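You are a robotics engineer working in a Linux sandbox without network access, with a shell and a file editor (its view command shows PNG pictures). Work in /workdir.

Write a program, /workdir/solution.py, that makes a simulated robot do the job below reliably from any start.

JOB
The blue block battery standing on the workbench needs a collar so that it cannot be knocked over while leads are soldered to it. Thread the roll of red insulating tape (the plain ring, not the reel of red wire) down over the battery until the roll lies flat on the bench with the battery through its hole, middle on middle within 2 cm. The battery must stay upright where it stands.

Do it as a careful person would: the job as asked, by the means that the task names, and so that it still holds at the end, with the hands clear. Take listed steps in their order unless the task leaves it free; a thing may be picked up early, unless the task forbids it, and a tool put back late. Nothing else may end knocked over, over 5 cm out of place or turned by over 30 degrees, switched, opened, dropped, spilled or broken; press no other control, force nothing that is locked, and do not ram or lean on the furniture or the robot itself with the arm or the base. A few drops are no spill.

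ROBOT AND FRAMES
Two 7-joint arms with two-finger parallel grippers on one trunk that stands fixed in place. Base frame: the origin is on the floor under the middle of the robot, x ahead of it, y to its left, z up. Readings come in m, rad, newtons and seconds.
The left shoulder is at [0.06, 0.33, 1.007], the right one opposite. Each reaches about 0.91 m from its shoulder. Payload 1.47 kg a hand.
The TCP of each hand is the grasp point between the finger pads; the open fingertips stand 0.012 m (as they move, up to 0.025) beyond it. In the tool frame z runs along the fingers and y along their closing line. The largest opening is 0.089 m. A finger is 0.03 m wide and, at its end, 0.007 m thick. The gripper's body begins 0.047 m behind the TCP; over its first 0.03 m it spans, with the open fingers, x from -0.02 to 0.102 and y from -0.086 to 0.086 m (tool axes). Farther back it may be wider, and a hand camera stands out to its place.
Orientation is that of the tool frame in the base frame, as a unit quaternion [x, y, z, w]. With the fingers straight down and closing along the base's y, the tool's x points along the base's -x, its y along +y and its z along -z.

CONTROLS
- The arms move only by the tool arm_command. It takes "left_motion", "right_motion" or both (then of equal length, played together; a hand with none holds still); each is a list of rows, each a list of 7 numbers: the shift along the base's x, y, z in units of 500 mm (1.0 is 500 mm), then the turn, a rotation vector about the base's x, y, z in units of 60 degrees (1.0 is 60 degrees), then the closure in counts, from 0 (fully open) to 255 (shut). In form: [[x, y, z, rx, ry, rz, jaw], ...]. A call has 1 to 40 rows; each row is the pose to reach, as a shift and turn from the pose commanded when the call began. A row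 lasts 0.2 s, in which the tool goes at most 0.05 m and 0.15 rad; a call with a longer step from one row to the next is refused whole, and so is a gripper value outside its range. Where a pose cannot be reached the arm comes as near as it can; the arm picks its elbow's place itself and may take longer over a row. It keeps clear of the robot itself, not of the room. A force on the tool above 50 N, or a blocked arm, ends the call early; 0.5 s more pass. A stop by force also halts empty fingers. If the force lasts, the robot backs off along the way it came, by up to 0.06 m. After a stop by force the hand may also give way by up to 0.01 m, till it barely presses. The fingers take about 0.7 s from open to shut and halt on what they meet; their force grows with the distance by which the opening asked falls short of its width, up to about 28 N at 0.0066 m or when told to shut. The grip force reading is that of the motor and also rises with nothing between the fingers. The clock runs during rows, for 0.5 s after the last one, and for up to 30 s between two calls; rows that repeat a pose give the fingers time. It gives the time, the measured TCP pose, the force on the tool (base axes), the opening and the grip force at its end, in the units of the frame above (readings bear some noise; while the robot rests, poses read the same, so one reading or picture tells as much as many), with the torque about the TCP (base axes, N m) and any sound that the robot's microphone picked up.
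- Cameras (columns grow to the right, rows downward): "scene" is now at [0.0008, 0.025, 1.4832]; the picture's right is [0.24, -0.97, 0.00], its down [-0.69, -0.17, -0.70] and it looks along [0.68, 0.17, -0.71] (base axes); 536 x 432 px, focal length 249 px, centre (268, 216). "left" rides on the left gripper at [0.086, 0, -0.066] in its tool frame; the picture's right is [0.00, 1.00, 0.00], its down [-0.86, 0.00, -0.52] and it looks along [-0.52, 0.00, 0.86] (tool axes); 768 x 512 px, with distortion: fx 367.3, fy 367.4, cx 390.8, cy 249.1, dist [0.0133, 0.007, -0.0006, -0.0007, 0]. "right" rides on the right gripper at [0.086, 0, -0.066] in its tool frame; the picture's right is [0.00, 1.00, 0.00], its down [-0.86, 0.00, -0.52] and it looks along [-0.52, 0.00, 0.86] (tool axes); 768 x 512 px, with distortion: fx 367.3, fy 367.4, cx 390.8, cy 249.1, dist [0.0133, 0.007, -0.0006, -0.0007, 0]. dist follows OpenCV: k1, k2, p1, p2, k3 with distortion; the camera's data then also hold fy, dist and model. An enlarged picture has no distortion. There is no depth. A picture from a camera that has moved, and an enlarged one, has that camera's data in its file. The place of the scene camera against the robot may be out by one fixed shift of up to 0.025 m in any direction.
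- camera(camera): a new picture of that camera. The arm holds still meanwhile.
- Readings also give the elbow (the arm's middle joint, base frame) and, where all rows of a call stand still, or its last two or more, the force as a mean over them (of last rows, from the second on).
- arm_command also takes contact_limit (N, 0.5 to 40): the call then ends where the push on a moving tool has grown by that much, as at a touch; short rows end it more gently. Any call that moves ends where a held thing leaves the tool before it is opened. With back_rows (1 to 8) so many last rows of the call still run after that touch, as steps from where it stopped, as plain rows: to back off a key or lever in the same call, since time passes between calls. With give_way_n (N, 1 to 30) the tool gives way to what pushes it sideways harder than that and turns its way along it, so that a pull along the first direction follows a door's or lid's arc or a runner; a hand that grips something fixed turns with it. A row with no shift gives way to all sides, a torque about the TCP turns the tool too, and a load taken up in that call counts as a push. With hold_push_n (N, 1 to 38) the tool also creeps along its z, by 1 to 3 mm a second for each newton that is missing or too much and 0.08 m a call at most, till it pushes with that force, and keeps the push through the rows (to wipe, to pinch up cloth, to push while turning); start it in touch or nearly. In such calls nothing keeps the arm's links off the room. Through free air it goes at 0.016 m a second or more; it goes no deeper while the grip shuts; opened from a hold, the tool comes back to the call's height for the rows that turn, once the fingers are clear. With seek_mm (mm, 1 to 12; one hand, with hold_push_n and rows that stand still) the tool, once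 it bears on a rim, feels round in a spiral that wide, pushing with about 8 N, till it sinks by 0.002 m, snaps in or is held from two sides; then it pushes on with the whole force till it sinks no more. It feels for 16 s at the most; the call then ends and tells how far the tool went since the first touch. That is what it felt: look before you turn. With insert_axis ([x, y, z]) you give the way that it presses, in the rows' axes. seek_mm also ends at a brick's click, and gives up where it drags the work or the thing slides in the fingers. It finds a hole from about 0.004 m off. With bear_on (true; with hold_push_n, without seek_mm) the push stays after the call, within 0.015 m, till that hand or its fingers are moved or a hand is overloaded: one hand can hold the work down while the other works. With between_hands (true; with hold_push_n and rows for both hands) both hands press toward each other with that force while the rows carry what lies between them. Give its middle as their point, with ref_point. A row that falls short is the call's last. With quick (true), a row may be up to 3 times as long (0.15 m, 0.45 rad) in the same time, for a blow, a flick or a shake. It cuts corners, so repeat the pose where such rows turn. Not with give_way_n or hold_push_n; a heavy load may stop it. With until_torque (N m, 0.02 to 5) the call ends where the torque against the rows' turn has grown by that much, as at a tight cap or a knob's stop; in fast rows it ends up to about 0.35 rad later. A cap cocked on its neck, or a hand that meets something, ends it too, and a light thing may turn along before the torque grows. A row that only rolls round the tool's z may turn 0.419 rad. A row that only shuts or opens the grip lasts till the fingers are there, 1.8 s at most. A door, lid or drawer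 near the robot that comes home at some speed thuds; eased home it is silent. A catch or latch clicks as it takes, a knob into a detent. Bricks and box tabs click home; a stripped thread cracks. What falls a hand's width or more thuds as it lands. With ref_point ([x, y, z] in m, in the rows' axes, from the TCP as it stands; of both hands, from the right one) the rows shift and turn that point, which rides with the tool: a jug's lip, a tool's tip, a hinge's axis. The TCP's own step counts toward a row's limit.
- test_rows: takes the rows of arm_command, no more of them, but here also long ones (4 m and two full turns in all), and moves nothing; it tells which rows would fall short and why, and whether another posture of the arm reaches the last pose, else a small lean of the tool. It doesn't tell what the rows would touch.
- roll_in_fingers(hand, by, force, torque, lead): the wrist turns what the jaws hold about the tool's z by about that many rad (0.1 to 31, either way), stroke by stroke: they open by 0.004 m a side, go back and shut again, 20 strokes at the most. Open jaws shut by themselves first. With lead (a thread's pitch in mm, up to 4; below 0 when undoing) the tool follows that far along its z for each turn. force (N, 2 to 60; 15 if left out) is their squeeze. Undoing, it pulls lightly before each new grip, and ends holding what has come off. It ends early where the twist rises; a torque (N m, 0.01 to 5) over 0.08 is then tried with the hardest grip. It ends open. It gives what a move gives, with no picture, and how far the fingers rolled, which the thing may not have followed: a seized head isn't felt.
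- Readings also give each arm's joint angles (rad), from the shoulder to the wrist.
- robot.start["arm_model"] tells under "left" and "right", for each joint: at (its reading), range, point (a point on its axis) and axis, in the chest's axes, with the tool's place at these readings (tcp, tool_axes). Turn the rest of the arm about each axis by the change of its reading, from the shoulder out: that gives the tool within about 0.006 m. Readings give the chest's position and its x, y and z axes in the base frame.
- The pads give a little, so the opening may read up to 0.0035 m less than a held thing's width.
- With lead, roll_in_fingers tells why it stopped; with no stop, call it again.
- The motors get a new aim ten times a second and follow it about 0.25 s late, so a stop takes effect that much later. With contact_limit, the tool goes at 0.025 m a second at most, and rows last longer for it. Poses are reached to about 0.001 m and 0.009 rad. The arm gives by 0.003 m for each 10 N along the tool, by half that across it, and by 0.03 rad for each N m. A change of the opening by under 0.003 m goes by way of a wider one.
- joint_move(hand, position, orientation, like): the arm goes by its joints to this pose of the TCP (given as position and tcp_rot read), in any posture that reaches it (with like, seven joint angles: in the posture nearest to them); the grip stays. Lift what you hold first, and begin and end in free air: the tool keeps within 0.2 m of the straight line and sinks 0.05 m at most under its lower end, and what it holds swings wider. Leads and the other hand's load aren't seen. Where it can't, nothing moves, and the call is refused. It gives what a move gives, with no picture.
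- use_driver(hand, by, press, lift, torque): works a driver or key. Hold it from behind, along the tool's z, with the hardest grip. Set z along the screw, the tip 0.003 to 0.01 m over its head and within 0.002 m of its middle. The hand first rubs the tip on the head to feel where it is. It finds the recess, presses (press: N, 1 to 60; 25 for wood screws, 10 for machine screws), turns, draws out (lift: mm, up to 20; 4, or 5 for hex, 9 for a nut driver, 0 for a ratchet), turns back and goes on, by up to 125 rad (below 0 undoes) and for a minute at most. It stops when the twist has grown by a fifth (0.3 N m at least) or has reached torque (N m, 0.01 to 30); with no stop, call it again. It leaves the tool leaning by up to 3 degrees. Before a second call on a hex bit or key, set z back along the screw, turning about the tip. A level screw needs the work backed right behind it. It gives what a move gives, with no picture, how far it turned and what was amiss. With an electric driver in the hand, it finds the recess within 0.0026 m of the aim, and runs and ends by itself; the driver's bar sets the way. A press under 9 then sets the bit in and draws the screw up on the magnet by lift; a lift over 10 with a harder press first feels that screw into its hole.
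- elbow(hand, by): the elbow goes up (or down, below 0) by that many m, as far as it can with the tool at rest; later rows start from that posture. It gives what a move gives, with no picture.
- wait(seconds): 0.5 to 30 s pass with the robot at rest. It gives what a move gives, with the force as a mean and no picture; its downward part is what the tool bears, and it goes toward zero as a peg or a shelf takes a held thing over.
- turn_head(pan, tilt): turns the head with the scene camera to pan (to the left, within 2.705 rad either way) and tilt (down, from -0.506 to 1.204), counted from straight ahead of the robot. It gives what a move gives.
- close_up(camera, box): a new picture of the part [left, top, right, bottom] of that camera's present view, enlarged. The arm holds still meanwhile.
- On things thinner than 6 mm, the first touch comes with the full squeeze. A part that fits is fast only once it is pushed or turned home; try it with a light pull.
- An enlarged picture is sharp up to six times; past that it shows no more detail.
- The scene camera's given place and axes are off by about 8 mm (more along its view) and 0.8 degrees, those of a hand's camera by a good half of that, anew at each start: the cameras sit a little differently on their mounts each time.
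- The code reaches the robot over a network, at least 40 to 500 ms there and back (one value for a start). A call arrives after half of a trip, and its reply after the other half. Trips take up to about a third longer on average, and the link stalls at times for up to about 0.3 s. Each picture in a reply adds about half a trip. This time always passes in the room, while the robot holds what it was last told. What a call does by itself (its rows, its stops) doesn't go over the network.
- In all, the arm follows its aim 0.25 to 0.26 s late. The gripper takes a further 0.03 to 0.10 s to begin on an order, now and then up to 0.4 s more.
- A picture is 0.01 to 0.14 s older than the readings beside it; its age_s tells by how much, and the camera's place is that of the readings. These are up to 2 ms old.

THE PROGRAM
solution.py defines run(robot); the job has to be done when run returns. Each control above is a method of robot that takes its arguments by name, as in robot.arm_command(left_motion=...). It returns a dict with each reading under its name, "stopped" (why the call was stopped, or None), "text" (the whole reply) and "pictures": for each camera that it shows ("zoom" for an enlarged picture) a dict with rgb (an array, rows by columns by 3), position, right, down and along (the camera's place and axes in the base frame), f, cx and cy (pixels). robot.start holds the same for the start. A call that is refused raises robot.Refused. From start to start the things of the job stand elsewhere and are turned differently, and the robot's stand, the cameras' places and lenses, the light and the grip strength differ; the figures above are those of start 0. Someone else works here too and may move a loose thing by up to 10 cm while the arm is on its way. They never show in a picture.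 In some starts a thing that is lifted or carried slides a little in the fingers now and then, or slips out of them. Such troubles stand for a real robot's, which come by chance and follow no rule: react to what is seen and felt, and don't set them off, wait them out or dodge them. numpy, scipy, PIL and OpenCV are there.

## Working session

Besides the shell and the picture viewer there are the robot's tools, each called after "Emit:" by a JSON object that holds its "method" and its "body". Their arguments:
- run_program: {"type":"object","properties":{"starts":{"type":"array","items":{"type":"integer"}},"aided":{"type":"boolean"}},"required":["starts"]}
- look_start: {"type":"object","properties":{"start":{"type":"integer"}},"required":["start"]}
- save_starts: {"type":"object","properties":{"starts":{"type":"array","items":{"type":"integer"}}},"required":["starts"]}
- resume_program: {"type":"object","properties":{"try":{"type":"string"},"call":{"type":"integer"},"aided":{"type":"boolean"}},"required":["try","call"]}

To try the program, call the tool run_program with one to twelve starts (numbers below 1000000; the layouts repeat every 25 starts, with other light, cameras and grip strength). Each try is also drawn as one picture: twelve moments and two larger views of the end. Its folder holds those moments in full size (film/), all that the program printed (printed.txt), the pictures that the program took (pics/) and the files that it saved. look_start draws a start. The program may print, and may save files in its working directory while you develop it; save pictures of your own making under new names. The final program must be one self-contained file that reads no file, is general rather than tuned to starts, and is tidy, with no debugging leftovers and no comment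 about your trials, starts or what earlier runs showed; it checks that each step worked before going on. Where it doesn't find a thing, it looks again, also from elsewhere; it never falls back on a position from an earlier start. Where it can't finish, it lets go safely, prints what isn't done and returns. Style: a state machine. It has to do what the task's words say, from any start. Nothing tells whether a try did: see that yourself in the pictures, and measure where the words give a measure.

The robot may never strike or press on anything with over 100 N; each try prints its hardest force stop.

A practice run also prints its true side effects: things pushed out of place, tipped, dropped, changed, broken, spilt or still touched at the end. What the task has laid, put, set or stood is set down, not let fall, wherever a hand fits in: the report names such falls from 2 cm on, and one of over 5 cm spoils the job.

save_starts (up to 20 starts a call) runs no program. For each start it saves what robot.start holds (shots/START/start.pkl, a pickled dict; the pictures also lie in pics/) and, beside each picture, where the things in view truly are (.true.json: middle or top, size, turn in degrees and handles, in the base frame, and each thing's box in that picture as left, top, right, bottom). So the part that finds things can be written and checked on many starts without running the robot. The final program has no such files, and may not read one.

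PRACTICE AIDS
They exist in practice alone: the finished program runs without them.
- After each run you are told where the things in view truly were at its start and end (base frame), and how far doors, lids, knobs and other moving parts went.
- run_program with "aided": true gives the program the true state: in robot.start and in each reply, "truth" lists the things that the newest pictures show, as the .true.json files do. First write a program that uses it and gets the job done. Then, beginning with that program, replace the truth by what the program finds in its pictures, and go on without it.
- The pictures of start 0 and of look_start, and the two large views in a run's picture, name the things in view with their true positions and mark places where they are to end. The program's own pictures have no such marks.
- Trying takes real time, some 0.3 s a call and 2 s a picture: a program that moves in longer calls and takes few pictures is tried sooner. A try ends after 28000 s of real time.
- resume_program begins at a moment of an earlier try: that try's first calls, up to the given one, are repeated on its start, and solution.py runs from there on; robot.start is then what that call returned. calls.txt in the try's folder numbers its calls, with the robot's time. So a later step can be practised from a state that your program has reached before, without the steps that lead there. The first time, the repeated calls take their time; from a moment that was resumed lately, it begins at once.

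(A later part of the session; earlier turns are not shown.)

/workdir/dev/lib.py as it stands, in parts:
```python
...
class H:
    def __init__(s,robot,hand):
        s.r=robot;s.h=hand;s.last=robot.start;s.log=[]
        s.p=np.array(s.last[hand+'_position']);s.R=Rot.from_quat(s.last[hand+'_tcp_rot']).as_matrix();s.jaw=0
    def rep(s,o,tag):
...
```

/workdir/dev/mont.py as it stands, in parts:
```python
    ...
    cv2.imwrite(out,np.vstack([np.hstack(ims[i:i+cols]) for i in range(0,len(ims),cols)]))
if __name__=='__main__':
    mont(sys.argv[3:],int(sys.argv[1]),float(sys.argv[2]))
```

View /tmp/m.png

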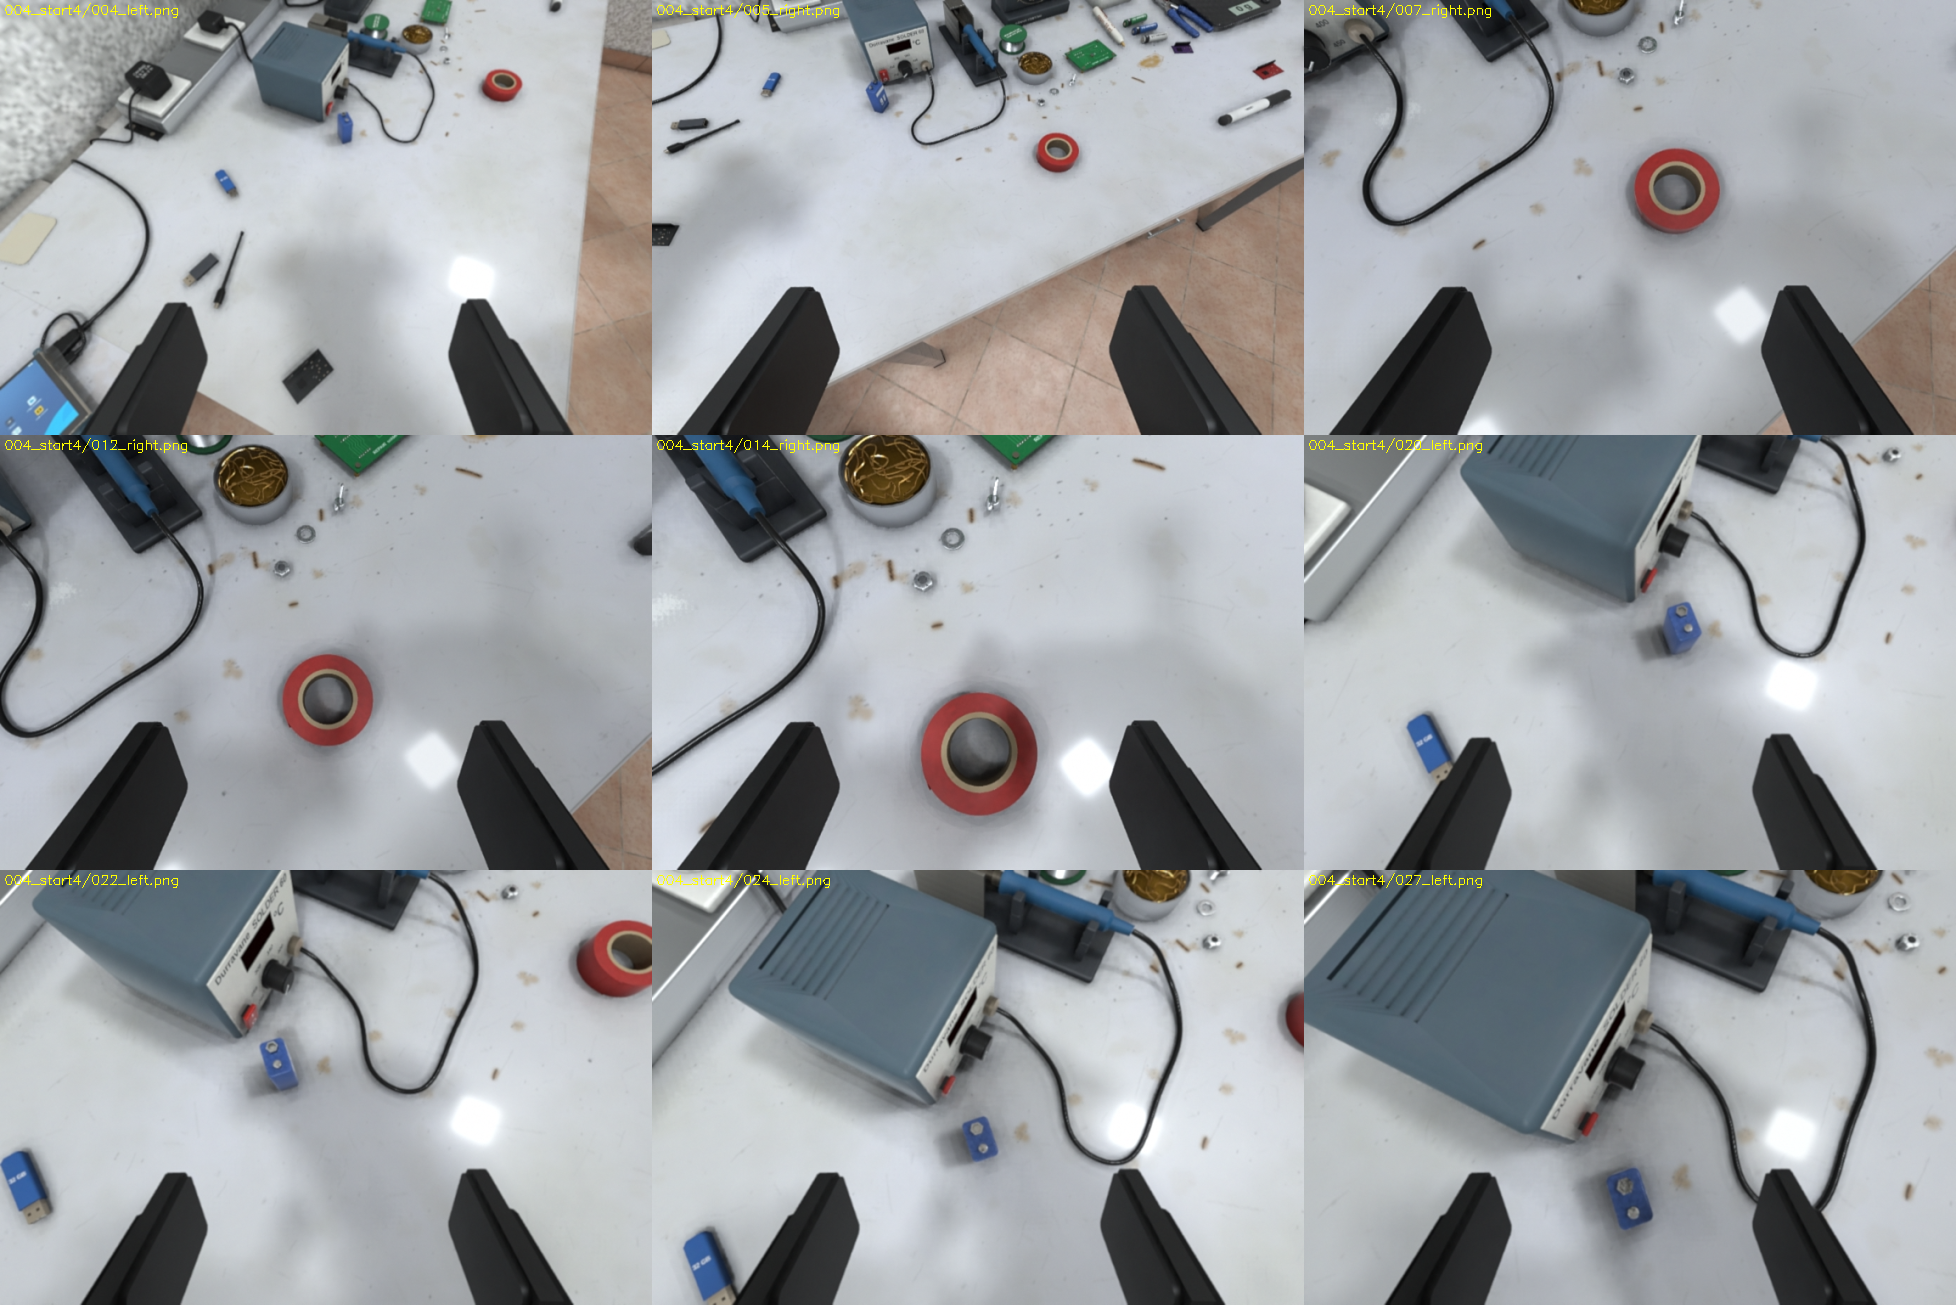

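```bash
cd /workdir; cat > dev/vis.py <<'E'
import cv2
import numpy as np
from scipy import ndimage
from scipy.optimize import least_squares
from scipy.spatial.transform import Rotation

UP = np.array([0.0, 0.0, 1.0])
ROLL_RADIUS, CORE_RADIUS, HOLE_RADIUS, ROLL_HEIGHT = 0.031, 0.0204, 0.01725, 0.019
BATTERY_LENGTH, BATTERY_WIDTH, BATTERY_CORNER = 0.0265, 0.0175, 0.0028
BATTERY_BODY, BATTERY_HEIGHT = 0.045, 0.0485


def turn(vector):
    return Rotation.from_rotvec(vector).as_matrix()


def circle(radius, z, count=72):
    angle = np.linspace(0, 2 * np.pi, count, endpoint=False)
    return np.c_[radius * np.cos(angle), radius * np.sin(angle), np.full(count, z)]


def battery_points():
    corners = [np.array([a * (BATTERY_LENGTH / 2 - BATTERY_CORNER), b * (BATTERY_WIDTH / 2 - BATTERY_CORNER), 0])
               for a in (-1, 1) for b in (-1, 1)]
    return np.vstack([corner + circle(BATTERY_CORNER, z, 16) for corner in corners for z in (0, BATTERY_BODY)])


ROLL_SHAPE = np.vstack([circle(ROLL_RADIUS, 0), circle(ROLL_RADIUS, ROLL_HEIGHT)])
CORE_SHAPE = circle(CORE_RADIUS, ROLL_HEIGHT)
MOUTH_SHAPE = circle(HOLE_RADIUS, 0)
BATTERY_SHAPE = battery_points()


class View:
    def __init__(self, picture, shift=(0, 0, 0)):
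        self.focal = np.array([picture["f"], picture.get("fy", picture["f"])])
        self.centre = np.array([picture["cx"], picture["cy"]])
        self.axes = np.array([picture["right"], picture["down"], picture["along"]])
        self.place = np.array(picture["position"]) + np.array(shift) @ self.axes
        rgb = np.ascontiguousarray(picture["rgb"], np.float32)
        self.size = rgb.shape[1::-1]
        if "dist" in picture:
            matrix = np.array([[self.focal[0], 0, self.centre[0]], [0, self.focal[1], self.centre[1]], [0, 0, 1]])
            maps = cv2.initUndistortRectifyMap(matrix, np.array(picture["dist"]), None, matrix, self.size, cv2.CV_32FC1)
            rgb = cv2.remap(rgb, *maps, cv2.INTER_LINEAR, borderMode=cv2.BORDER_REPLICATE)
        some = rgb[::4, ::4].reshape(-1, 3)
        pale = some[(some.min(1) > 0.78 * some.max(1)) & (some.min(1) > 50)]
        white = np.median(pale, 0) if len(pale) > 100 else np.full(3, 180.0)
        rgb = cv2.GaussianBlur(rgb / white.astype(np.float32), (0, 0), 0.7)
        r, g, b = cv2.split(rgb)
        self.grey, self.redness, self.blueness = (r + g + b) / 3, r - (g + b) / 2, b - (r + g) / 2
        self.red = (r > 1.6 * g) & (r - g > 0.08) & (g - b < 0.25 * (r - g))
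        self.blue = (b > 1.3 * g) & (b > 1.4 * r) & (b - g > 0.05)
        high, low = rgb.max(2), rgb.min(2)
        self.bare = (low > 0.83 * high) & (self.grey > 0.5)

    def project(self, points):
        local = (points - self.place) @ self.axes.T
        return self.centre + self.focal * local[..., :2] / np.maximum(local[..., 2:], 1e-3)

    def ray(self, pixel):
        return np.append((np.asarray(pixel) - self.centre) / self.focal, 1) @ self.axes

    def on_level(self, pixel, z):
        ray = self.ray(pixel)
        return self.place + ray * (z - self.place[2]) / ray[2]


class Pose:
    def __init__(self, foot, axes=np.eye(3)):
        self.foot, self.axes = np.array(foot, float), axes
        self.score = 0.0

    def put(self, shape):
        return self.foot + shape @ self.axes.T


def outline(view, points, count=96):
    pixels = view.project(points)
    hull = cv2.convexHull(pixels.astype(np.float32), returnPoints=False)[:, 0]
    hull = np.append(hull, hull[0])
    sides = np.diff(pixels[hull], axis=0)
    length = np.maximum(np.linalg.norm(sides, axis=1), 1e-9)
    along = np.append(0, np.cumsum(length))
    at = (np.arange(count) + 0.5) / count * along[-1]
    side = np.searchsorted(along, at) - 1
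    normals = np.c_[sides[side, 1], -sides[side, 0]] / length[side, None]
    return np.column_stack([np.interp(at, along, points[hull, k]) for k in range(3)]), normals


def find_edges(image, pixels, normals, reach):
    steps = np.arange(-reach - 1, reach + 1.01, 0.5)
    grid = (pixels[:, None] + steps[None, :, None] * normals[:, None]).astype(np.float32)
    profile = cv2.remap(image, grid[..., 0], grid[..., 1], cv2.INTER_LINEAR, borderMode=cv2.BORDER_REPLICATE)
    fall = ndimage.gaussian_filter1d(-profile, 1.5, axis=1, order=1, mode="nearest") * 2
    best = np.argmax(fall[:, 1:-1], axis=1) + 1
    before, peak, after = (fall[np.arange(len(best)), best + k] for k in (-1, 0, 1))
    refine = (after - before) / np.maximum(2 * (2 * peak - before - after), 1e-9)
    return steps[best] + 0.5 * np.clip(refine, -1, 1), np.where(peak >= np.maximum(before, after), peak, 0)


def fit(view, pose, contours, free, reaches):
    pose = Pose(pose.foot, pose.axes)
    scale = np.array([1, 1, 1, 30, 30, 30])[free] * 1e-3
    for reach in reaches:
        rows, misses, strong = [], [], []
        for shape, image in contours:
            points, normals = outline(view, pose.put(shape))
            pixels = view.project(points)
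            miss, strength = find_edges(image, pixels, normals, reach)
            moves = [np.broadcast_to(axis, points.shape) for axis in np.eye(3)]
            moves += [np.cross(axis, points - pose.foot) for axis in np.eye(3)]
            rows.append(np.column_stack([((view.project(points + moves[k] * s * 0.01) - pixels) * normals).sum(1) * 100
                                         for k, s in zip(free, scale)]))
            misses.append(miss)
            strong.append(strength > max(0.008, 0.15 * np.percentile(strength, 80)))
        rows, misses, strong = np.vstack(rows), np.concatenate(misses), np.concatenate(strong)
        step = np.zeros(len(free))
        for _ in range(4):
            weight = strong / (1 + ((misses - rows @ step) / max(0.5, 0.3 * reach)) ** 2)
            step = np.linalg.solve(rows.T @ (rows * weight[:, None]) + 0.02 * np.eye(len(free)), rows.T @ (misses * weight))
        change = np.zeros(6)
        change[free] = step * scale
        pose.foot, pose.axes = pose.foot + change[:3], turn(change[3:]) @ pose.axes
        pose.score = float(np.mean(strong & (np.abs(misses - rows @ step) < 1.0)))
    return pose


def blobs(mask, smallest):
    joined = cv2.morphologyEx(mask.astype(np.uint8), cv2.MORPH_CLOSE, np.ones((3, 3), np.uint8))
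    contours = cv2.findContours(joined, cv2.RETR_EXTERNAL, cv2.CHAIN_APPROX_SIMPLE)[0]
    hulls = [cv2.convexHull(contour) for contour in contours]
    return [hull for hull in hulls if cv2.contourArea(hull) >= smallest]


def middle(hull):
    moments = cv2.moments(hull)
    return np.array([moments["m10"], moments["m01"]]) / moments["m00"]


def silhouette(view, points):
    return cv2.convexHull(view.project(points).astype(np.float32))


def overlap(one, other):
    one, other = one.astype(np.float32), other.astype(np.float32)
    shared = cv2.intersectConvexConvex(one, other)[0]
    return shared / (cv2.contourArea(one) + cv2.contourArea(other) - shared)


def lay_over(view, hull, shape, axes, level=None):
    ray, inner = view.ray(middle(hull)), axes @ shape.mean(0)
    pose = Pose(view.place + 0.3 * ray - inner if level is None else view.on_level(middle(hull), level + inner[2]) - inner, axes)
    for _ in range(3):
        seen = silhouette(view, pose.put(shape))
        depth = (pose.foot + inner - view.place) @ view.axes[2]
        if level is None:
            depth *= np.sqrt(cv2.contourArea(seen) / cv2.contourArea(hull))
        pixel = view.project(pose.foot + inner) + middle(hull) - middle(seen)
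        pose.foot = (view.place + depth * view.ray(pixel) if level is None else view.on_level(pixel, level + inner[2])) - inner
    pose.score = overlap(hull, silhouette(view, pose.put(shape)))
    return pose


def find_rolls(view):
    found = []
    for hull in blobs(view.red, 250):
        pose = lay_over(view, hull, ROLL_SHAPE, np.eye(3))
        if pose.score > 0.7:
            contours = [(ROLL_SHAPE, view.redness), (CORE_SHAPE, -view.redness)]
            wide = max(3, 0.06 * np.sqrt(cv2.contourArea(hull)))
            found.append(fit(view, pose, contours, [0, 1, 2], [wide, wide, 3, 2, 2]))
    return sorted(found, key=lambda pose: -pose.score)


def find_batteries(view, level, free=(0, 1, 5)):
    found = []
    for hull in blobs(view.blue, 80):
        if view.ray(middle(hull))[2] > -0.2:
            continue
        pose = max((lay_over(view, hull, BATTERY_SHAPE, turn(UP * yaw), level) for yaw in np.arange(0, np.pi, np.pi / 12)),
                   key=lambda pose: pose.score)
        if pose.score > 0.5:
            s=pose.score
            pose = fit(view, pose, [(BATTERY_SHAPE, view.blueness)], list(free), [4, 3, 3, 2, 2])
            pose.iou=overlap(hull, silhouette(view, pose.put(BATTERY_SHAPE)))
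            found.append(pose)
    return sorted(found, key=lambda pose: -pose.score)
E
cat > dev/data.py <<'E'
import pickle,glob,numpy as np,json,cv2,re,os
TR={0:((0.76,-0.125),(0.771,-0.027)),1:((0.66,-0.035),(0.733,0.127)),2:((0.602,0.111),(0.72,0.149)),3:((0.58,0.082),(0.695,0.158)),4:((0.839,-0.229),(0.837,0.077)),5:((0.537,-0.126),(0.737,0.041)),6:((0.851,-0.212),(0.735,0.08)),7:((0.824,-0.026),(0.675,0.06)),8:((0.636,-0.01),(0.73,0.233)),9:((0.811,0.048),(0.727,0.026)),10:((0.749,-0.051),(0.755,0.085)),11:((0.65,0),(0.61,0.135)),12:((0.801,-0.273),(0.689,0.13))}
def load(f):
    d=json.load(open(f[:-4]+'.json'));d['rgb']=cv2.imread(f)[...,::-1].copy()
    for k in ['position','right','down','along']:d[k]=np.array(d[k])
    return d
def pics(run):
    return [(os.path.basename(f)[:-4],load(f)) for f in sorted(glob.glob(f'/workdir/runs/{run}/pics/*.png')) if not f.endswith('000_scene.png') and '/000_' not in f]
E
cat > dev/t1.py <<'E'
import sys,time;sys.path.insert(0,'/workdir/dev')
from vis import *;from data import *
np.set_printoptions(precision=1,suppress=True)
for s in [4,9,6]:
    T,B=[np.r_[x,0.8] for x in TR[s]]
    for n,p in pics(f'004_start{s}'):
        t=time.time();v=View(p);rs=find_rolls(v);bs=find_batteries(v,0.8);t=time.time()-t
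        print(s,n,'%.2f'%t,' R:',[(str((r.foot-T)*1000),round(r.score,2)) for r in rs],' B:',[(str((b.foot-B)[:2]*1000),round(b.score,2),round(b.iou,2)) for b in bs])
E
python3 dev/t1.py
```

```text
4 004_left 0.08  R: [('[  7.   -9.9 -18.4]', 1.0)]  B: [('[-8.8  6.7]', 0.7, 0.76)]
4 005_right 0.07  R: [('[-2.7  2.7  0.9]', 0.97), ('[1050.9 -683.4 -480.4]', 0.2)]  B: [('[-0.7 10.7]', 0.91, 0.88)]
4 007_right 0.06  R: [('[-4.5  3.5 10.7]', 0.93)]  B: []
4 010_right 0.06  R: [('[-4.7  3.6 11.9]', 0.93)]  B: []
4 012_right 0.06  R: [('[-5.   3.5 12.3]', 1.0)]  B: [('[ 158.6 -111.3]', 0.58, 0.7)]
4 014_right 0.05  R: [('[-4.8  3.1 12.7]', 0.99)]  B: [('[ 154.7 -110.4]', 0.18, 0.75)]
4 020_left 0.05  R: []  B: [('[-6.6  4.6]', 0.57, 0.77)]
4 022_left 0.06  R: [('[-3.8  1.6 -4.4]', 0.73)]  B: [('[-8.1  4.3]', 0.49, 0.83)]
4 024_left 0.05  R: []  B: [('[-7.  4.]', 0.9, 0.89)]
4 027_left 0.05  R: []  B: [('[-5.9  3.4]', 0.62, 0.88)]
9 004_left 0.06  R: [('[  9.    1.6 -15.1]', 0.96)]  B: [('[-0.5  7.3]', 0.67, 0.76)]
9 005_right 0.07  R: [('[-0.8  9.6 -2.2]', 0.99), ('[ 1210.9 -1052.1  -502.3]', 0.21)]  B: [('[-3.2  7.3]', 0.85, 0.8)]
9 007_left 0.05  R: [('[ 0.3  4.8 -7. ]', 0.86)]  B: []
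9 009_left 0.05  R: [('[-0.1  5.4 -7.2]', 0.92)]  B: [('[-0.1  5.7]', 0.46, 0.84)]
9 012_left 0.05  R: [('[-0.6  4.7 -6.4]', 1.0)]  B: [('[2.1 5.3]', 0.52, 0.72)]
9 014_left 0.05  R: [('[-0.6  4.8 -6.4]', 1.0)]  B: []
9 019_left 0.05  R: [('[ 1.1  5.2 -7.7]', 0.97)]  B: [('[-0.6  6.1]', 0.5, 0.75)]
9 021_left 0.05  R: [('[ 1.3  6.  -7.6]', 0.97)]  B: [('[-0.7  4.9]', 0.6, 0.8)]
9 024_left 0.05  R: [('[ 0.2  5.2 -7.1]', 0.94)]  B: [('[-1.5  4.9]', 0.54, 0.83)]
9 026_left 0.05  R: [('[-0.2  5.  -6.5]', 0.93), ('[ 663.5  125.8 -568.7]', 0.25)]  B: [('[0.6 4.5]', 0.46, 0.85)]
6 004_left 0.06  R: [('[ 12.6 -12.3 -13.2]', 0.99)]  B: [('[ 1.  -0.7]', 0.75, 0.79)]
6 005_right 0.06  R: [('[ 4.1 -2.9  0.1]', 0.98), ('[1193.3 -718.  -469.9]', 0.2)]  B: [('[3.6 2.4]', 0.92, 0.84)]
6 007_right 0.05  R: [('[0.4 0.7 6.6]', 0.94), ('[ 473.8  835.8 -398.2]', 0.18)]  B: []
6 009_right 0.05  R: [('[0.7 0.8 5.7]', 0.94)]  B: []
6 012_right 0.05  R: [('[0.1 0.8 6.8]', 1.0)]  B: []
6 014_right 0.05  R: [('[0.1 1.4 7. ]', 0.99)]  B: []
6 019_left 0.05  R: []  B: [('[ 0.4 -1.6]', 0.65, 0.79)]
6 021_left 0.05  R: []  B: [('[ 0.3 -2.1]', 0.82, 0.86)]
6 024_left 0.05  R: [('[ 3.4 -4.9 -4.4]', 0.78)]  B: [('[ 0.1 -2.1]', 0.81, 0.88)]
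6 026_left 0.05  R: [('[  60.4 -156.9 -128.6]', 0.15)]  B: [('[ 0.2 -2.4]', 0.99, 0.93)]
```

```bash
cd /workdir; cat > dev/t2.py <<'E'
import sys,time;sys.path.insert(0,'/workdir/dev')
from vis import *;from data import *
np.set_printoptions(precision=4,suppress=True)
for i in range(0,13,2):
    s=pickle.load(open(f'/workdir/shots/{i}/start.pkl','rb'))
    for c in ['left','right']:
        p=s['pictures'][c];R=Rotation.from_quat(s[c+'_tcp_rot']).as_matrix()
        print(i,c,(p['position']-s[c+'_position'])@R,p['along']@R,p['right']@R,p['cx'],p['cy'],p['dist'])
ims=[]
for f in ['004_start4/pics/014_right','004_start4/pics/027_left','003_start1/pics/002_right','004_start9/pics/014_left']:
    im=cv2.imread(f'/workdir/runs/{f}.png').astype(np.float32)/255
    im=(im**0.5*255).astype(np.uint8)
    ims.append(cv2.resize(np.hstack([im[300:500,100:290],im[300:500,490:680]]),None,fx=2.3,fy=2.3,interpolation=cv2.INTER_CUBIC))
cv2.imwrite('/tmp/m.png',np.vstack([np.hstack(ims[:2]),np.hstack(ims[2:])]))
E
python3 dev/t2.py
```

```text
0 left [ 0.0871 -0.0003 -0.0657] [-0.5172 -0.0002  0.8558] [-0.0004  1.      0.    ] 390.8 249.1 [ 0.0133  0.007  -0.0006 -0.0007  0.    ]
0 right [ 0.0859  0.0001 -0.0659] [-0.5175 -0.0002  0.8556] [-0.0009  1.     -0.0003] 390.8 249.1 [ 0.0133  0.007  -0.0006 -0.0007  0.    ]
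2 left [ 0.086   0.0005 -0.0653] [-0.5173 -0.0008  0.8558] [-0.0015  1.      0.0001] 390.8 249.1 [ 0.0133  0.007  -0.0006 -0.0007  0.    ]
2 right [ 0.0868 -0.0004 -0.0658] [-0.5173  0.0004  0.8558] [ 0.      1.     -0.0004] 390.8 249.1 [ 0.0133  0.007  -0.0006 -0.0007  0.    ]
4 left [ 0.086   0.0004 -0.0654] [-0.517  -0.0011  0.8559] [-0.0015  1.      0.0004] 390.8 249.1 [ 0.0133  0.007  -0.0006 -0.0007  0.    ]
4 right [ 0.0868 -0.0004 -0.0661] [-0.5171 -0.0013  0.8559] [-0.0014  1.      0.0007] 390.8 249.1 [ 0.0133  0.007  -0.0006 -0.0007  0.    ]
6 left [ 0.0863  0.0006 -0.0657] [-0.5183 -0.0008  0.8552] [-0.0011  1.      0.0003] 390.8 249.1 [ 0.0133  0.007  -0.0006 -0.0007  0.    ]
6 right [ 0.0864 -0.0002 -0.0659] [-0.5186 -0.001   0.8551] [-0.001   1.      0.0006] 390.8 249.1 [ 0.0133  0.007  -0.0006 -0.0007  0.    ]
8 left [ 0.086  -0.0002 -0.0653] [-0.5162 -0.0012  0.8564] [-0.0009  1.      0.0009] 390.8 249.1 [ 0.0133  0.007  -0.0006 -0.0007  0.    ]
8 right [ 0.0868  0.     -0.0658] [-0.5164 -0.0009  0.8564] [0.0004 1.     0.0013] 390.8 249.1 [ 0.0133  0.007  -0.0006 -0.0007  0.    ]
10 left [ 0.0881 -0.0006 -0.0645] [-0.5171  0.0001  0.8559] [-0.0002  1.     -0.0003] 390.8 249.1 [ 0.0133  0.007  -0.0006 -0.0007  0.    ]
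10 right [ 0.086   0.0002 -0.0657] [-0.5176  0.0001  0.8557] [-0.0001  1.     -0.0003] 390.8 249.1 [ 0.0133  0.007  -0.0006 -0.0007  0.    ]
12 left [ 0.0867  0.0001 -0.0654] [-0.5174  0.0007  0.8557] [ 0.0004  1.     -0.0006] 390.8 249.1 [ 0.0133  0.007  -0.0006 -0.0007  0.    ]
12 right [ 0.0862 -0.0003 -0.0657] [-0.5177  0.0005  0.8556] [ 0.0008  1.     -0.0002] 390.8 249.1 [ 0.0133  0.007  -0.0006 -0.0007  0.    ]
```

View /tmp/m.png

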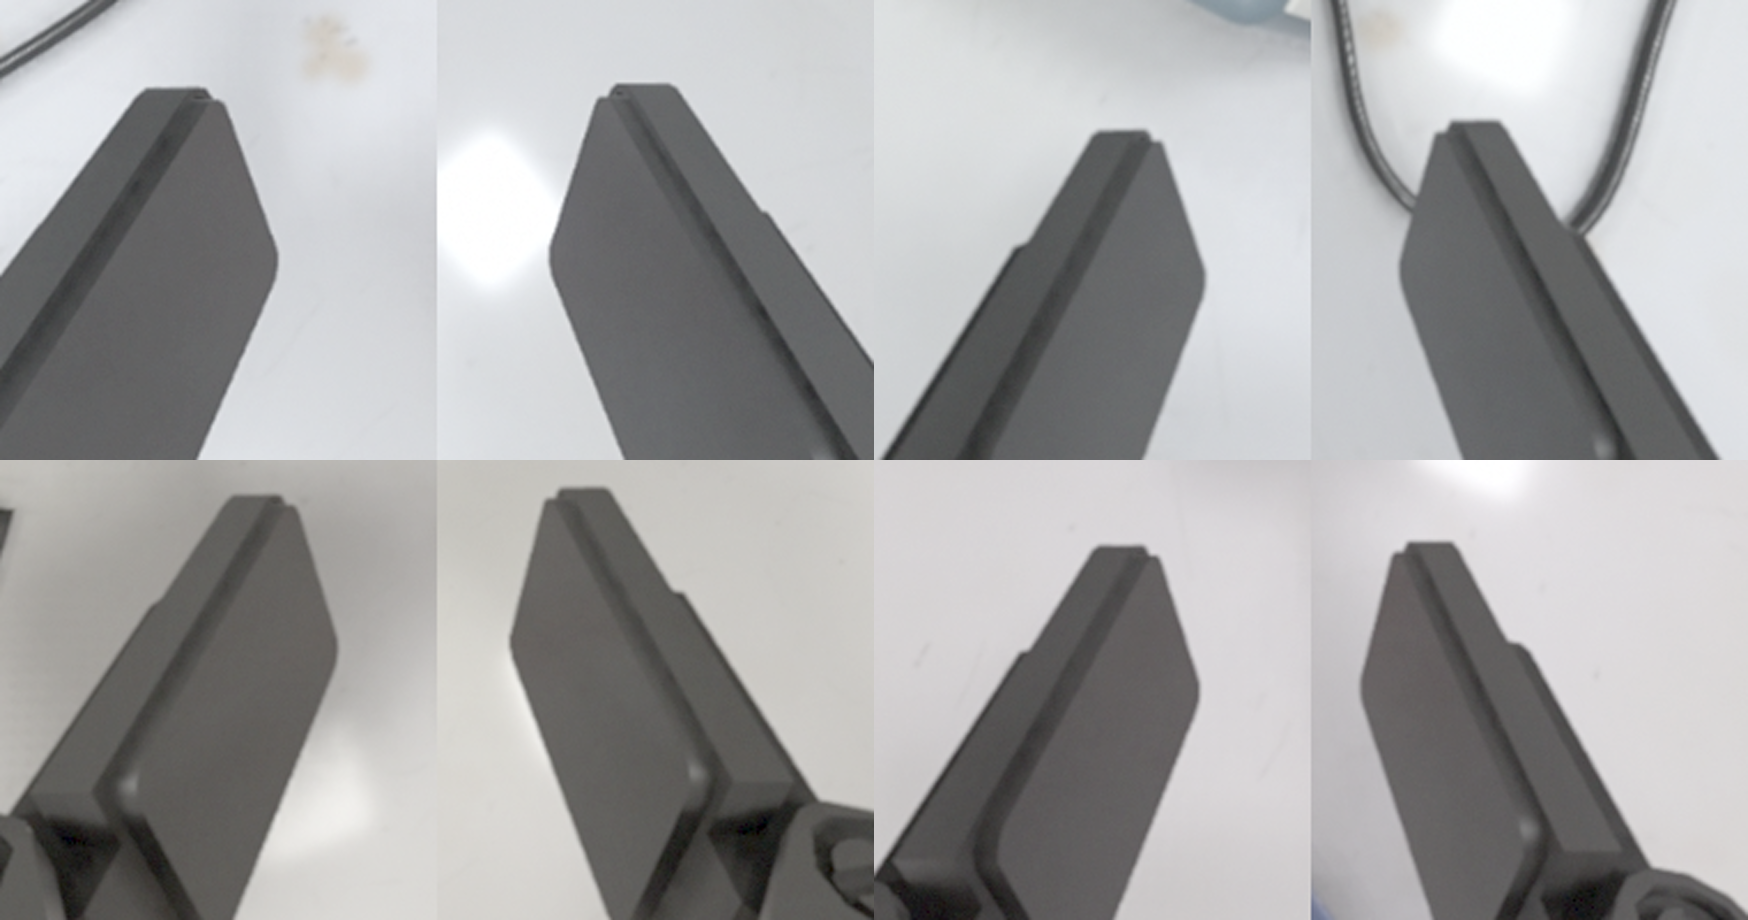

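```bash
cd /workdir; cat > dev/t3.py <<'E'
import sys,time;sys.path.insert(0,'/workdir/dev')
from vis import *;from data import *
np.set_printoptions(precision=1,suppress=True,linewidth=200)
def finger(side,w,P):
    hw,zt,th,pw,pz=P
    pts=[[x,side*(w/2+y),z] for x in (-hw+0.002,hw) for y in (0.002,th) for z in (0,zt)]
    pts+=[[x,side*w/2,z] for x in (-pw,pw) for z in (0,pz)]
    return np.array(pts)
CAM=np.array([0.0863,0,-0.0657]);AX=np.array([[0,1,0],[-0.8558,0,-0.5173],[-0.5173,0,0.8558]])
def calib(v,P,w=0.0888):
    R=v.axes.T@AX;tcp=v.place-R@CAM
    sh=[finger(s,w,P) for s in (-1,1)]
    pose=Pose(tcp,R)
    pn=[outline(v,pose.put(s),24) for s in sh];pts=np.vstack([a for a,b in pn]);nr=np.vstack([b for a,b in pn])
    g=np.arange(-0.016,0.0161,0.0016);G=np.stack(np.meshgrid(g,g,g),-1).reshape(-1,3)
    px=v.project(pts[None]+G[:,None])
    dark=(v.grey<0.3).astype(np.float32)
    sm=lambda q:cv2.remap(dark,q[...,0].astype(np.float32),q[...,1].astype(np.float32),cv2.INTER_LINEAR)
    sc=(2*sm(px-4*nr)-sm(px+4*nr)).mean(1)
    pose.foot=pose.foot+G[np.argmax(sc)]
    f=fit(v,pose,[(s,-v.grey) for s in sh],[0,1,2],[6,4,3,2,2])
    return -(f.foot-tcp)@v.axes.T,f.score,f,sh
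P0=[0.015,0.012,0.007,0.0135,0.0112]
if __name__=='__main__':
  E=[]
  for s in [4,9,7,8,6,11]:
    T,B=[np.r_[x,0.8] for x in TR[s]]
    L=pics(f'004_start{s}')
    for hand in ['left','right']:
        out=[];er=[]
        for n,p in L:
            if hand not in n:continue
            v=View(p);sh,sc,f,shp=calib(v,P0);out.append(sh*1000)
            rs=[r for r in find_rolls(v) if r.score>0.9 and np.linalg.norm(r.foot-v.place)<0.28]
            if rs: er.append((rs[0].foot+sh@v.axes-T)@v.axes.T*1000)
        print(s,hand,np.median(out,0),'sd',np.std(out,0),round(sc,2),'ring err (cam axes)',np.mean(er,0) if er else None)
  A=[]
  for i in range(13):
    s=pickle.load(open(f'/workdir/shots/{i}/start.pkl','rb'))
    for c in ['left','right']:
        A.append(calib(View(s['pictures'][c]),P0,s[c+'_width'])[0]*1000)
  print(np.mean(A,0),np.std(A,0),np.abs(A).max(0))
  im=p['rgb'][...,::-1].copy()
  for s_ in shp: cv2.polylines(im,[np.round(silhouette(v,f.put(s_))*16).astype(np.int32)],True,(0,255,0),1,cv2.LINE_AA,4)
  cv2.imwrite('/tmp/m.png',cv2.resize(im[290:470,120:660],None,fx=2.5,fy=2.5))
  log=pickle.load(open('/workdir/runs/003_start1/log.pkl','rb'))
  for tag,o in log:
    if tag in('go','jm'):last=o
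    elif tag=='cam':
        p=o['pictures']['right'];R=Rotation.from_quat(last['right_tcp_rot']).as_matrix()
        print((p['position']-last['right_position'])@R*1000,end=' ')
E
python3 dev/t3.py
```

```text
4 left [ 1.7 -7.6  1.3] sd [0. 0. 0.] 0.38 ring err (cam axes) None
4 right [ 3.2 -0.5 13.1] sd [0. 0. 0.] 0.36 ring err (cam axes) [-0.9  0.8  0.5]
9 left [ 4.8 -4.5 -5. ] sd [0.  0.2 0.1] 0.42 ring err (cam axes) [ 0.2 -0.8  1. ]
9 right [ 2.1 -3.3  7.7] sd [0. 0. 0.] 0.38 ring err (cam axes) None
7 left [-2.7  0.9 -2.1] sd [0. 0. 0.] 0.42 ring err (cam axes) [2.4 0.1 2.5]
7 right [ 4.9 -5.5  2.9] sd [0. 0. 0.] 0.4 ring err (cam axes) [-0.4 -1.2  0.1]
8 left [-0.6  0.8 -7.8] sd [0. 0. 0.] 0.47 ring err (cam axes) None
8 right [-4.1  5.6 -0.8] sd [0. 0. 0.] 0.46 ring err (cam axes) [ 1.  -0.5  0.2]
6 left [-2.9  0.9 -0.2] sd [0. 0. 0.] 0.39 ring err (cam axes) None
6 right [1.8 1.6 6.9] sd [0. 0. 0.] 0.36 ring err (cam axes) [ 0.9 -0.4  0.7]
11 left [-5.3 -1.2 -4.2] sd [0. 0. 0.] 0.47 ring err (cam axes) [1.1 0.  1.1]
11 right [-2.6 -0.9 -2.2] sd [0. 0. 0.] 0.47 ring err (cam axes) None
[0.2 0.1 0.8] [2.9 3.3 6.1] [ 5.3  7.6 14.6]
[ 86.1  -1.  -66.1] [ 86.1  -0.6 -66.4] [ 86.2  -0.4 -65.8] [ 86.5  -0.4 -65.8] [ 86.4  -0.5 -65.7] [ 85.9  -1.  -66.1] [ 86.3   0.  -66.2] [ 85.6  -0.4 -65.5] [ 86.2  -0.4 -66.1] [ 86.2  -0.5 -66. ] [ 86.2  -0.7 -65.9] [ 86.2  -0.3 -65.8] [ 86.1  -0.6 -66. ] [ 86.3  -0.7 -66. ] [ 86.4  -0.3 -66.3] [ 86.2  -0.5 -66. ] [ 86.3  -0.5 -65.9] [ 86.2  -0.5 -66. ] [ 86.2  -0.6 -65.6] 
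```

View /tmp/m.png

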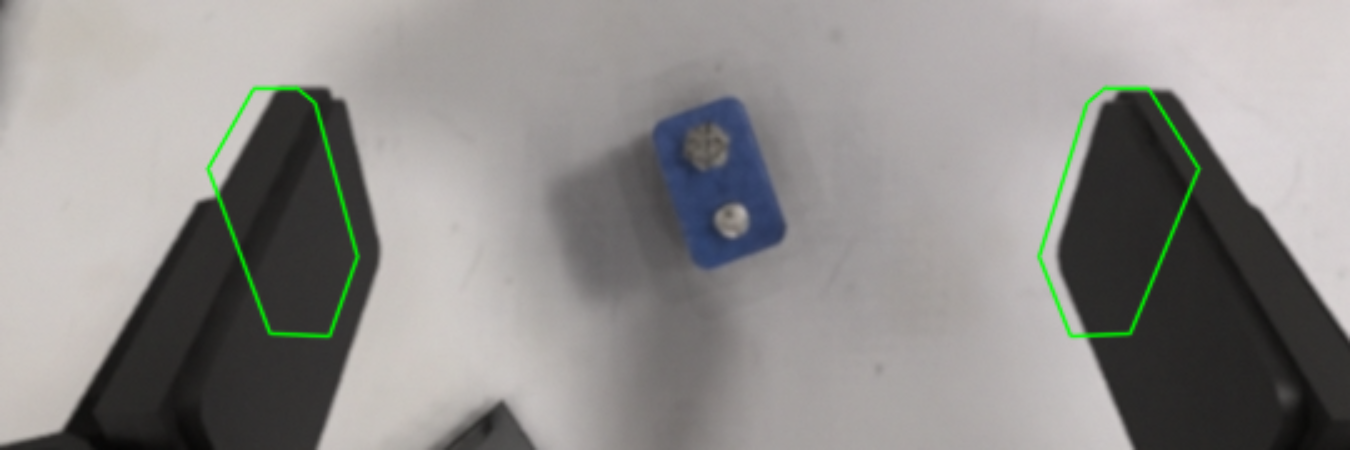

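```bash
cd /workdir; cat > dev/t4.py <<'E'
import sys,time;sys.path.insert(0,'/workdir/dev')
from t3 import *
np.set_printoptions(precision=2,suppress=True,linewidth=200)
L=pics('003_start1');sh=calib(View(L[0][1]),P0)[0];print(sh*1000)
ims=[]
for n,p in L[4:]:
    v=View(p,sh)
    r=find_rolls(v)[0];s0=r.score
    r=fit(v,r,[(ROLL_SHAPE,v.redness),(CORE_SHAPE,-v.redness),(MOUTH_SHAPE,v.grey)],[0,1,2,3,4],[6,5,3,2,2])
    b=min(find_batteries(v,0.8),key=lambda b:np.linalg.norm(b.foot-[0.733,0.127,0.8]),default=None)
    if b is None:continue
    b2=fit(v,b,[(BATTERY_SHAPE,v.blueness)],[0,1,2,5],[3,2,2])
    print(n,'ring',(r.foot-[0.733,0.127,0.8])*1000,'tilt',np.degrees(r.axes[:2,2]),round(s0,2),round(r.score,2),'bat',(b.foot-[0.733,0.127,0.8])[:2]*1000,round(b.score,2),round(b.iou,2),'free z',(b2.foot-[0.733,0.127,0.8])*1000,round(b2.score,2),'yaw %.1f'%np.degrees(np.arctan2(b.axes[1,0],b.axes[0,0])))
    if n[:3] in('017','020','034','039','046','058'):
        im=cv2.undistort(p['rgb'][...,::-1],np.array([[367.3,0,390.8],[0,367.4,249.1],[0,0,1]]),np.array(p['dist']))
        im=cv2.resize(im,None,fx=2.5,fy=2.5,interpolation=cv2.INTER_CUBIC)
        for q,s in [(r,ROLL_SHAPE),(r,CORE_SHAPE),(r,MOUTH_SHAPE),(b,BATTERY_SHAPE)]:
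            for u in v.project(outline(v,q.put(s),40)[0]): cv2.circle(im,tuple(np.round(((u+0.5)*2.5-0.5)*16).astype(int)),16,(0,255,0),-1,cv2.LINE_AA,4)
        ims.append(im[(480 if n[:3]=='017' else 630):,660:1260][:600])
cv2.imwrite('/tmp/m.png',np.vstack([np.hstack(ims[:3]),np.hstack(ims[3:])]))
E
python3 dev/t4.py
```

```text
[ 2.33  2.97 -2.48]
015_right ring [ -74.33 -160.77   63.34] tilt [0.07 0.24] 0.95 0.94 bat [-2.49  0.93] 0.64 0.86 free z [ 0.28  7.18 -7.06] 0.91 yaw 171.7
017_right ring [-47.23 -29.8   63.99] tilt [0.05 0.42] 0.92 0.94 bat [-1.07  0.22] 0.73 0.71 free z [-0.35  0.81 -2.67] 0.77 yaw 0.5
020_right ring [ 0.57  0.41 62.93] tilt [0.21 0.38] 0.92 0.91 bat [-0.28  0.74] 0.66 0.87 free z [-0.88  0.68 -5.04] 0.98 yaw 1.5
034_right ring [-1.57  0.26 56.01] tilt [0.36 0.49] 0.9 0.88 bat [-0.5   0.72] 0.76 0.9 free z [-0.83  0.68 -3.63] 1.0 yaw 0.4
035_zoom ring [-1.69  0.14 56.04] tilt [0.32 0.54] 0.9 0.73 bat [-0.5   0.75] 0.48 0.93 free z [-0.88  0.6  -3.17] 1.0 yaw 0.5
037_right ring [-1.4   0.1  47.27] tilt [0.39 0.58] 0.91 0.86 bat [-0.21  0.78] 0.65 0.89 free z [-0.6   0.74 -3.95] 0.96 yaw 0.1
039_right ring [-1.36  0.32 39.66] tilt [0.52 0.6 ] 0.9 0.85 bat [-0.24  1.05] 0.55 0.9 free z [-0.8   0.98 -4.39] 0.99 yaw -0.6
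042_right ring [-1.11  0.23 31.54] tilt [0.52 0.49] 0.91 0.84 bat [-0.05  0.95] 0.64 0.94 free z [-0.55  0.86 -3.53] 1.0 yaw -0.6
044_right ring [-1.26  1.3  23.  ] tilt [0.15 0.33] 0.92 0.81 bat [-0.46  0.95] 0.78 0.98 free z [-0.81  0.87 -2.36] 1.0 yaw 0.2
046_right ring [-1.82  0.27 15.97] tilt [ 3.96 -0.33] 0.92 0.63 bat [-0.4   0.91] 0.86 0.96 free z [-0.62  0.87 -1.69] 1.0 yaw 0.2
048_right ring [-0.81  0.07  7.98] tilt [ 0.41 -0.01] 0.93 0.64 bat [-0.67  0.72] 0.89 0.96 free z [-0.72  0.67 -1.51] 0.99 yaw 0.1
051_right ring [-1.1  -0.14 -0.45] tilt [-2.26  0.11] 0.9 0.66 bat [-0.4   0.92] 0.75 0.96 free z [-0.71  0.85 -1.72] 1.0 yaw 0.3
053_right ring [-0.76  0.14 -0.61] tilt [-0.68  0.33] 0.88 0.63 bat [-0.38  0.85] 0.69 0.97 free z [-0.73  0.75 -1.81] 1.0 yaw 0.1
055_right ring [-0.81  0.19 -0.54] tilt [-0.66  0.2 ] 0.94 0.67 bat [-0.36  0.8 ] 0.73 0.96 free z [-0.7   0.71 -1.78] 1.0 yaw 0.3
058_right ring [-1.77  0.55 -0.95] tilt [ 3.1  -0.66] 1.0 0.76 bat [-0.49  0.92] 0.98 0.95 free z [-0.49  0.93  0.66] 0.98 yaw 0.4
```

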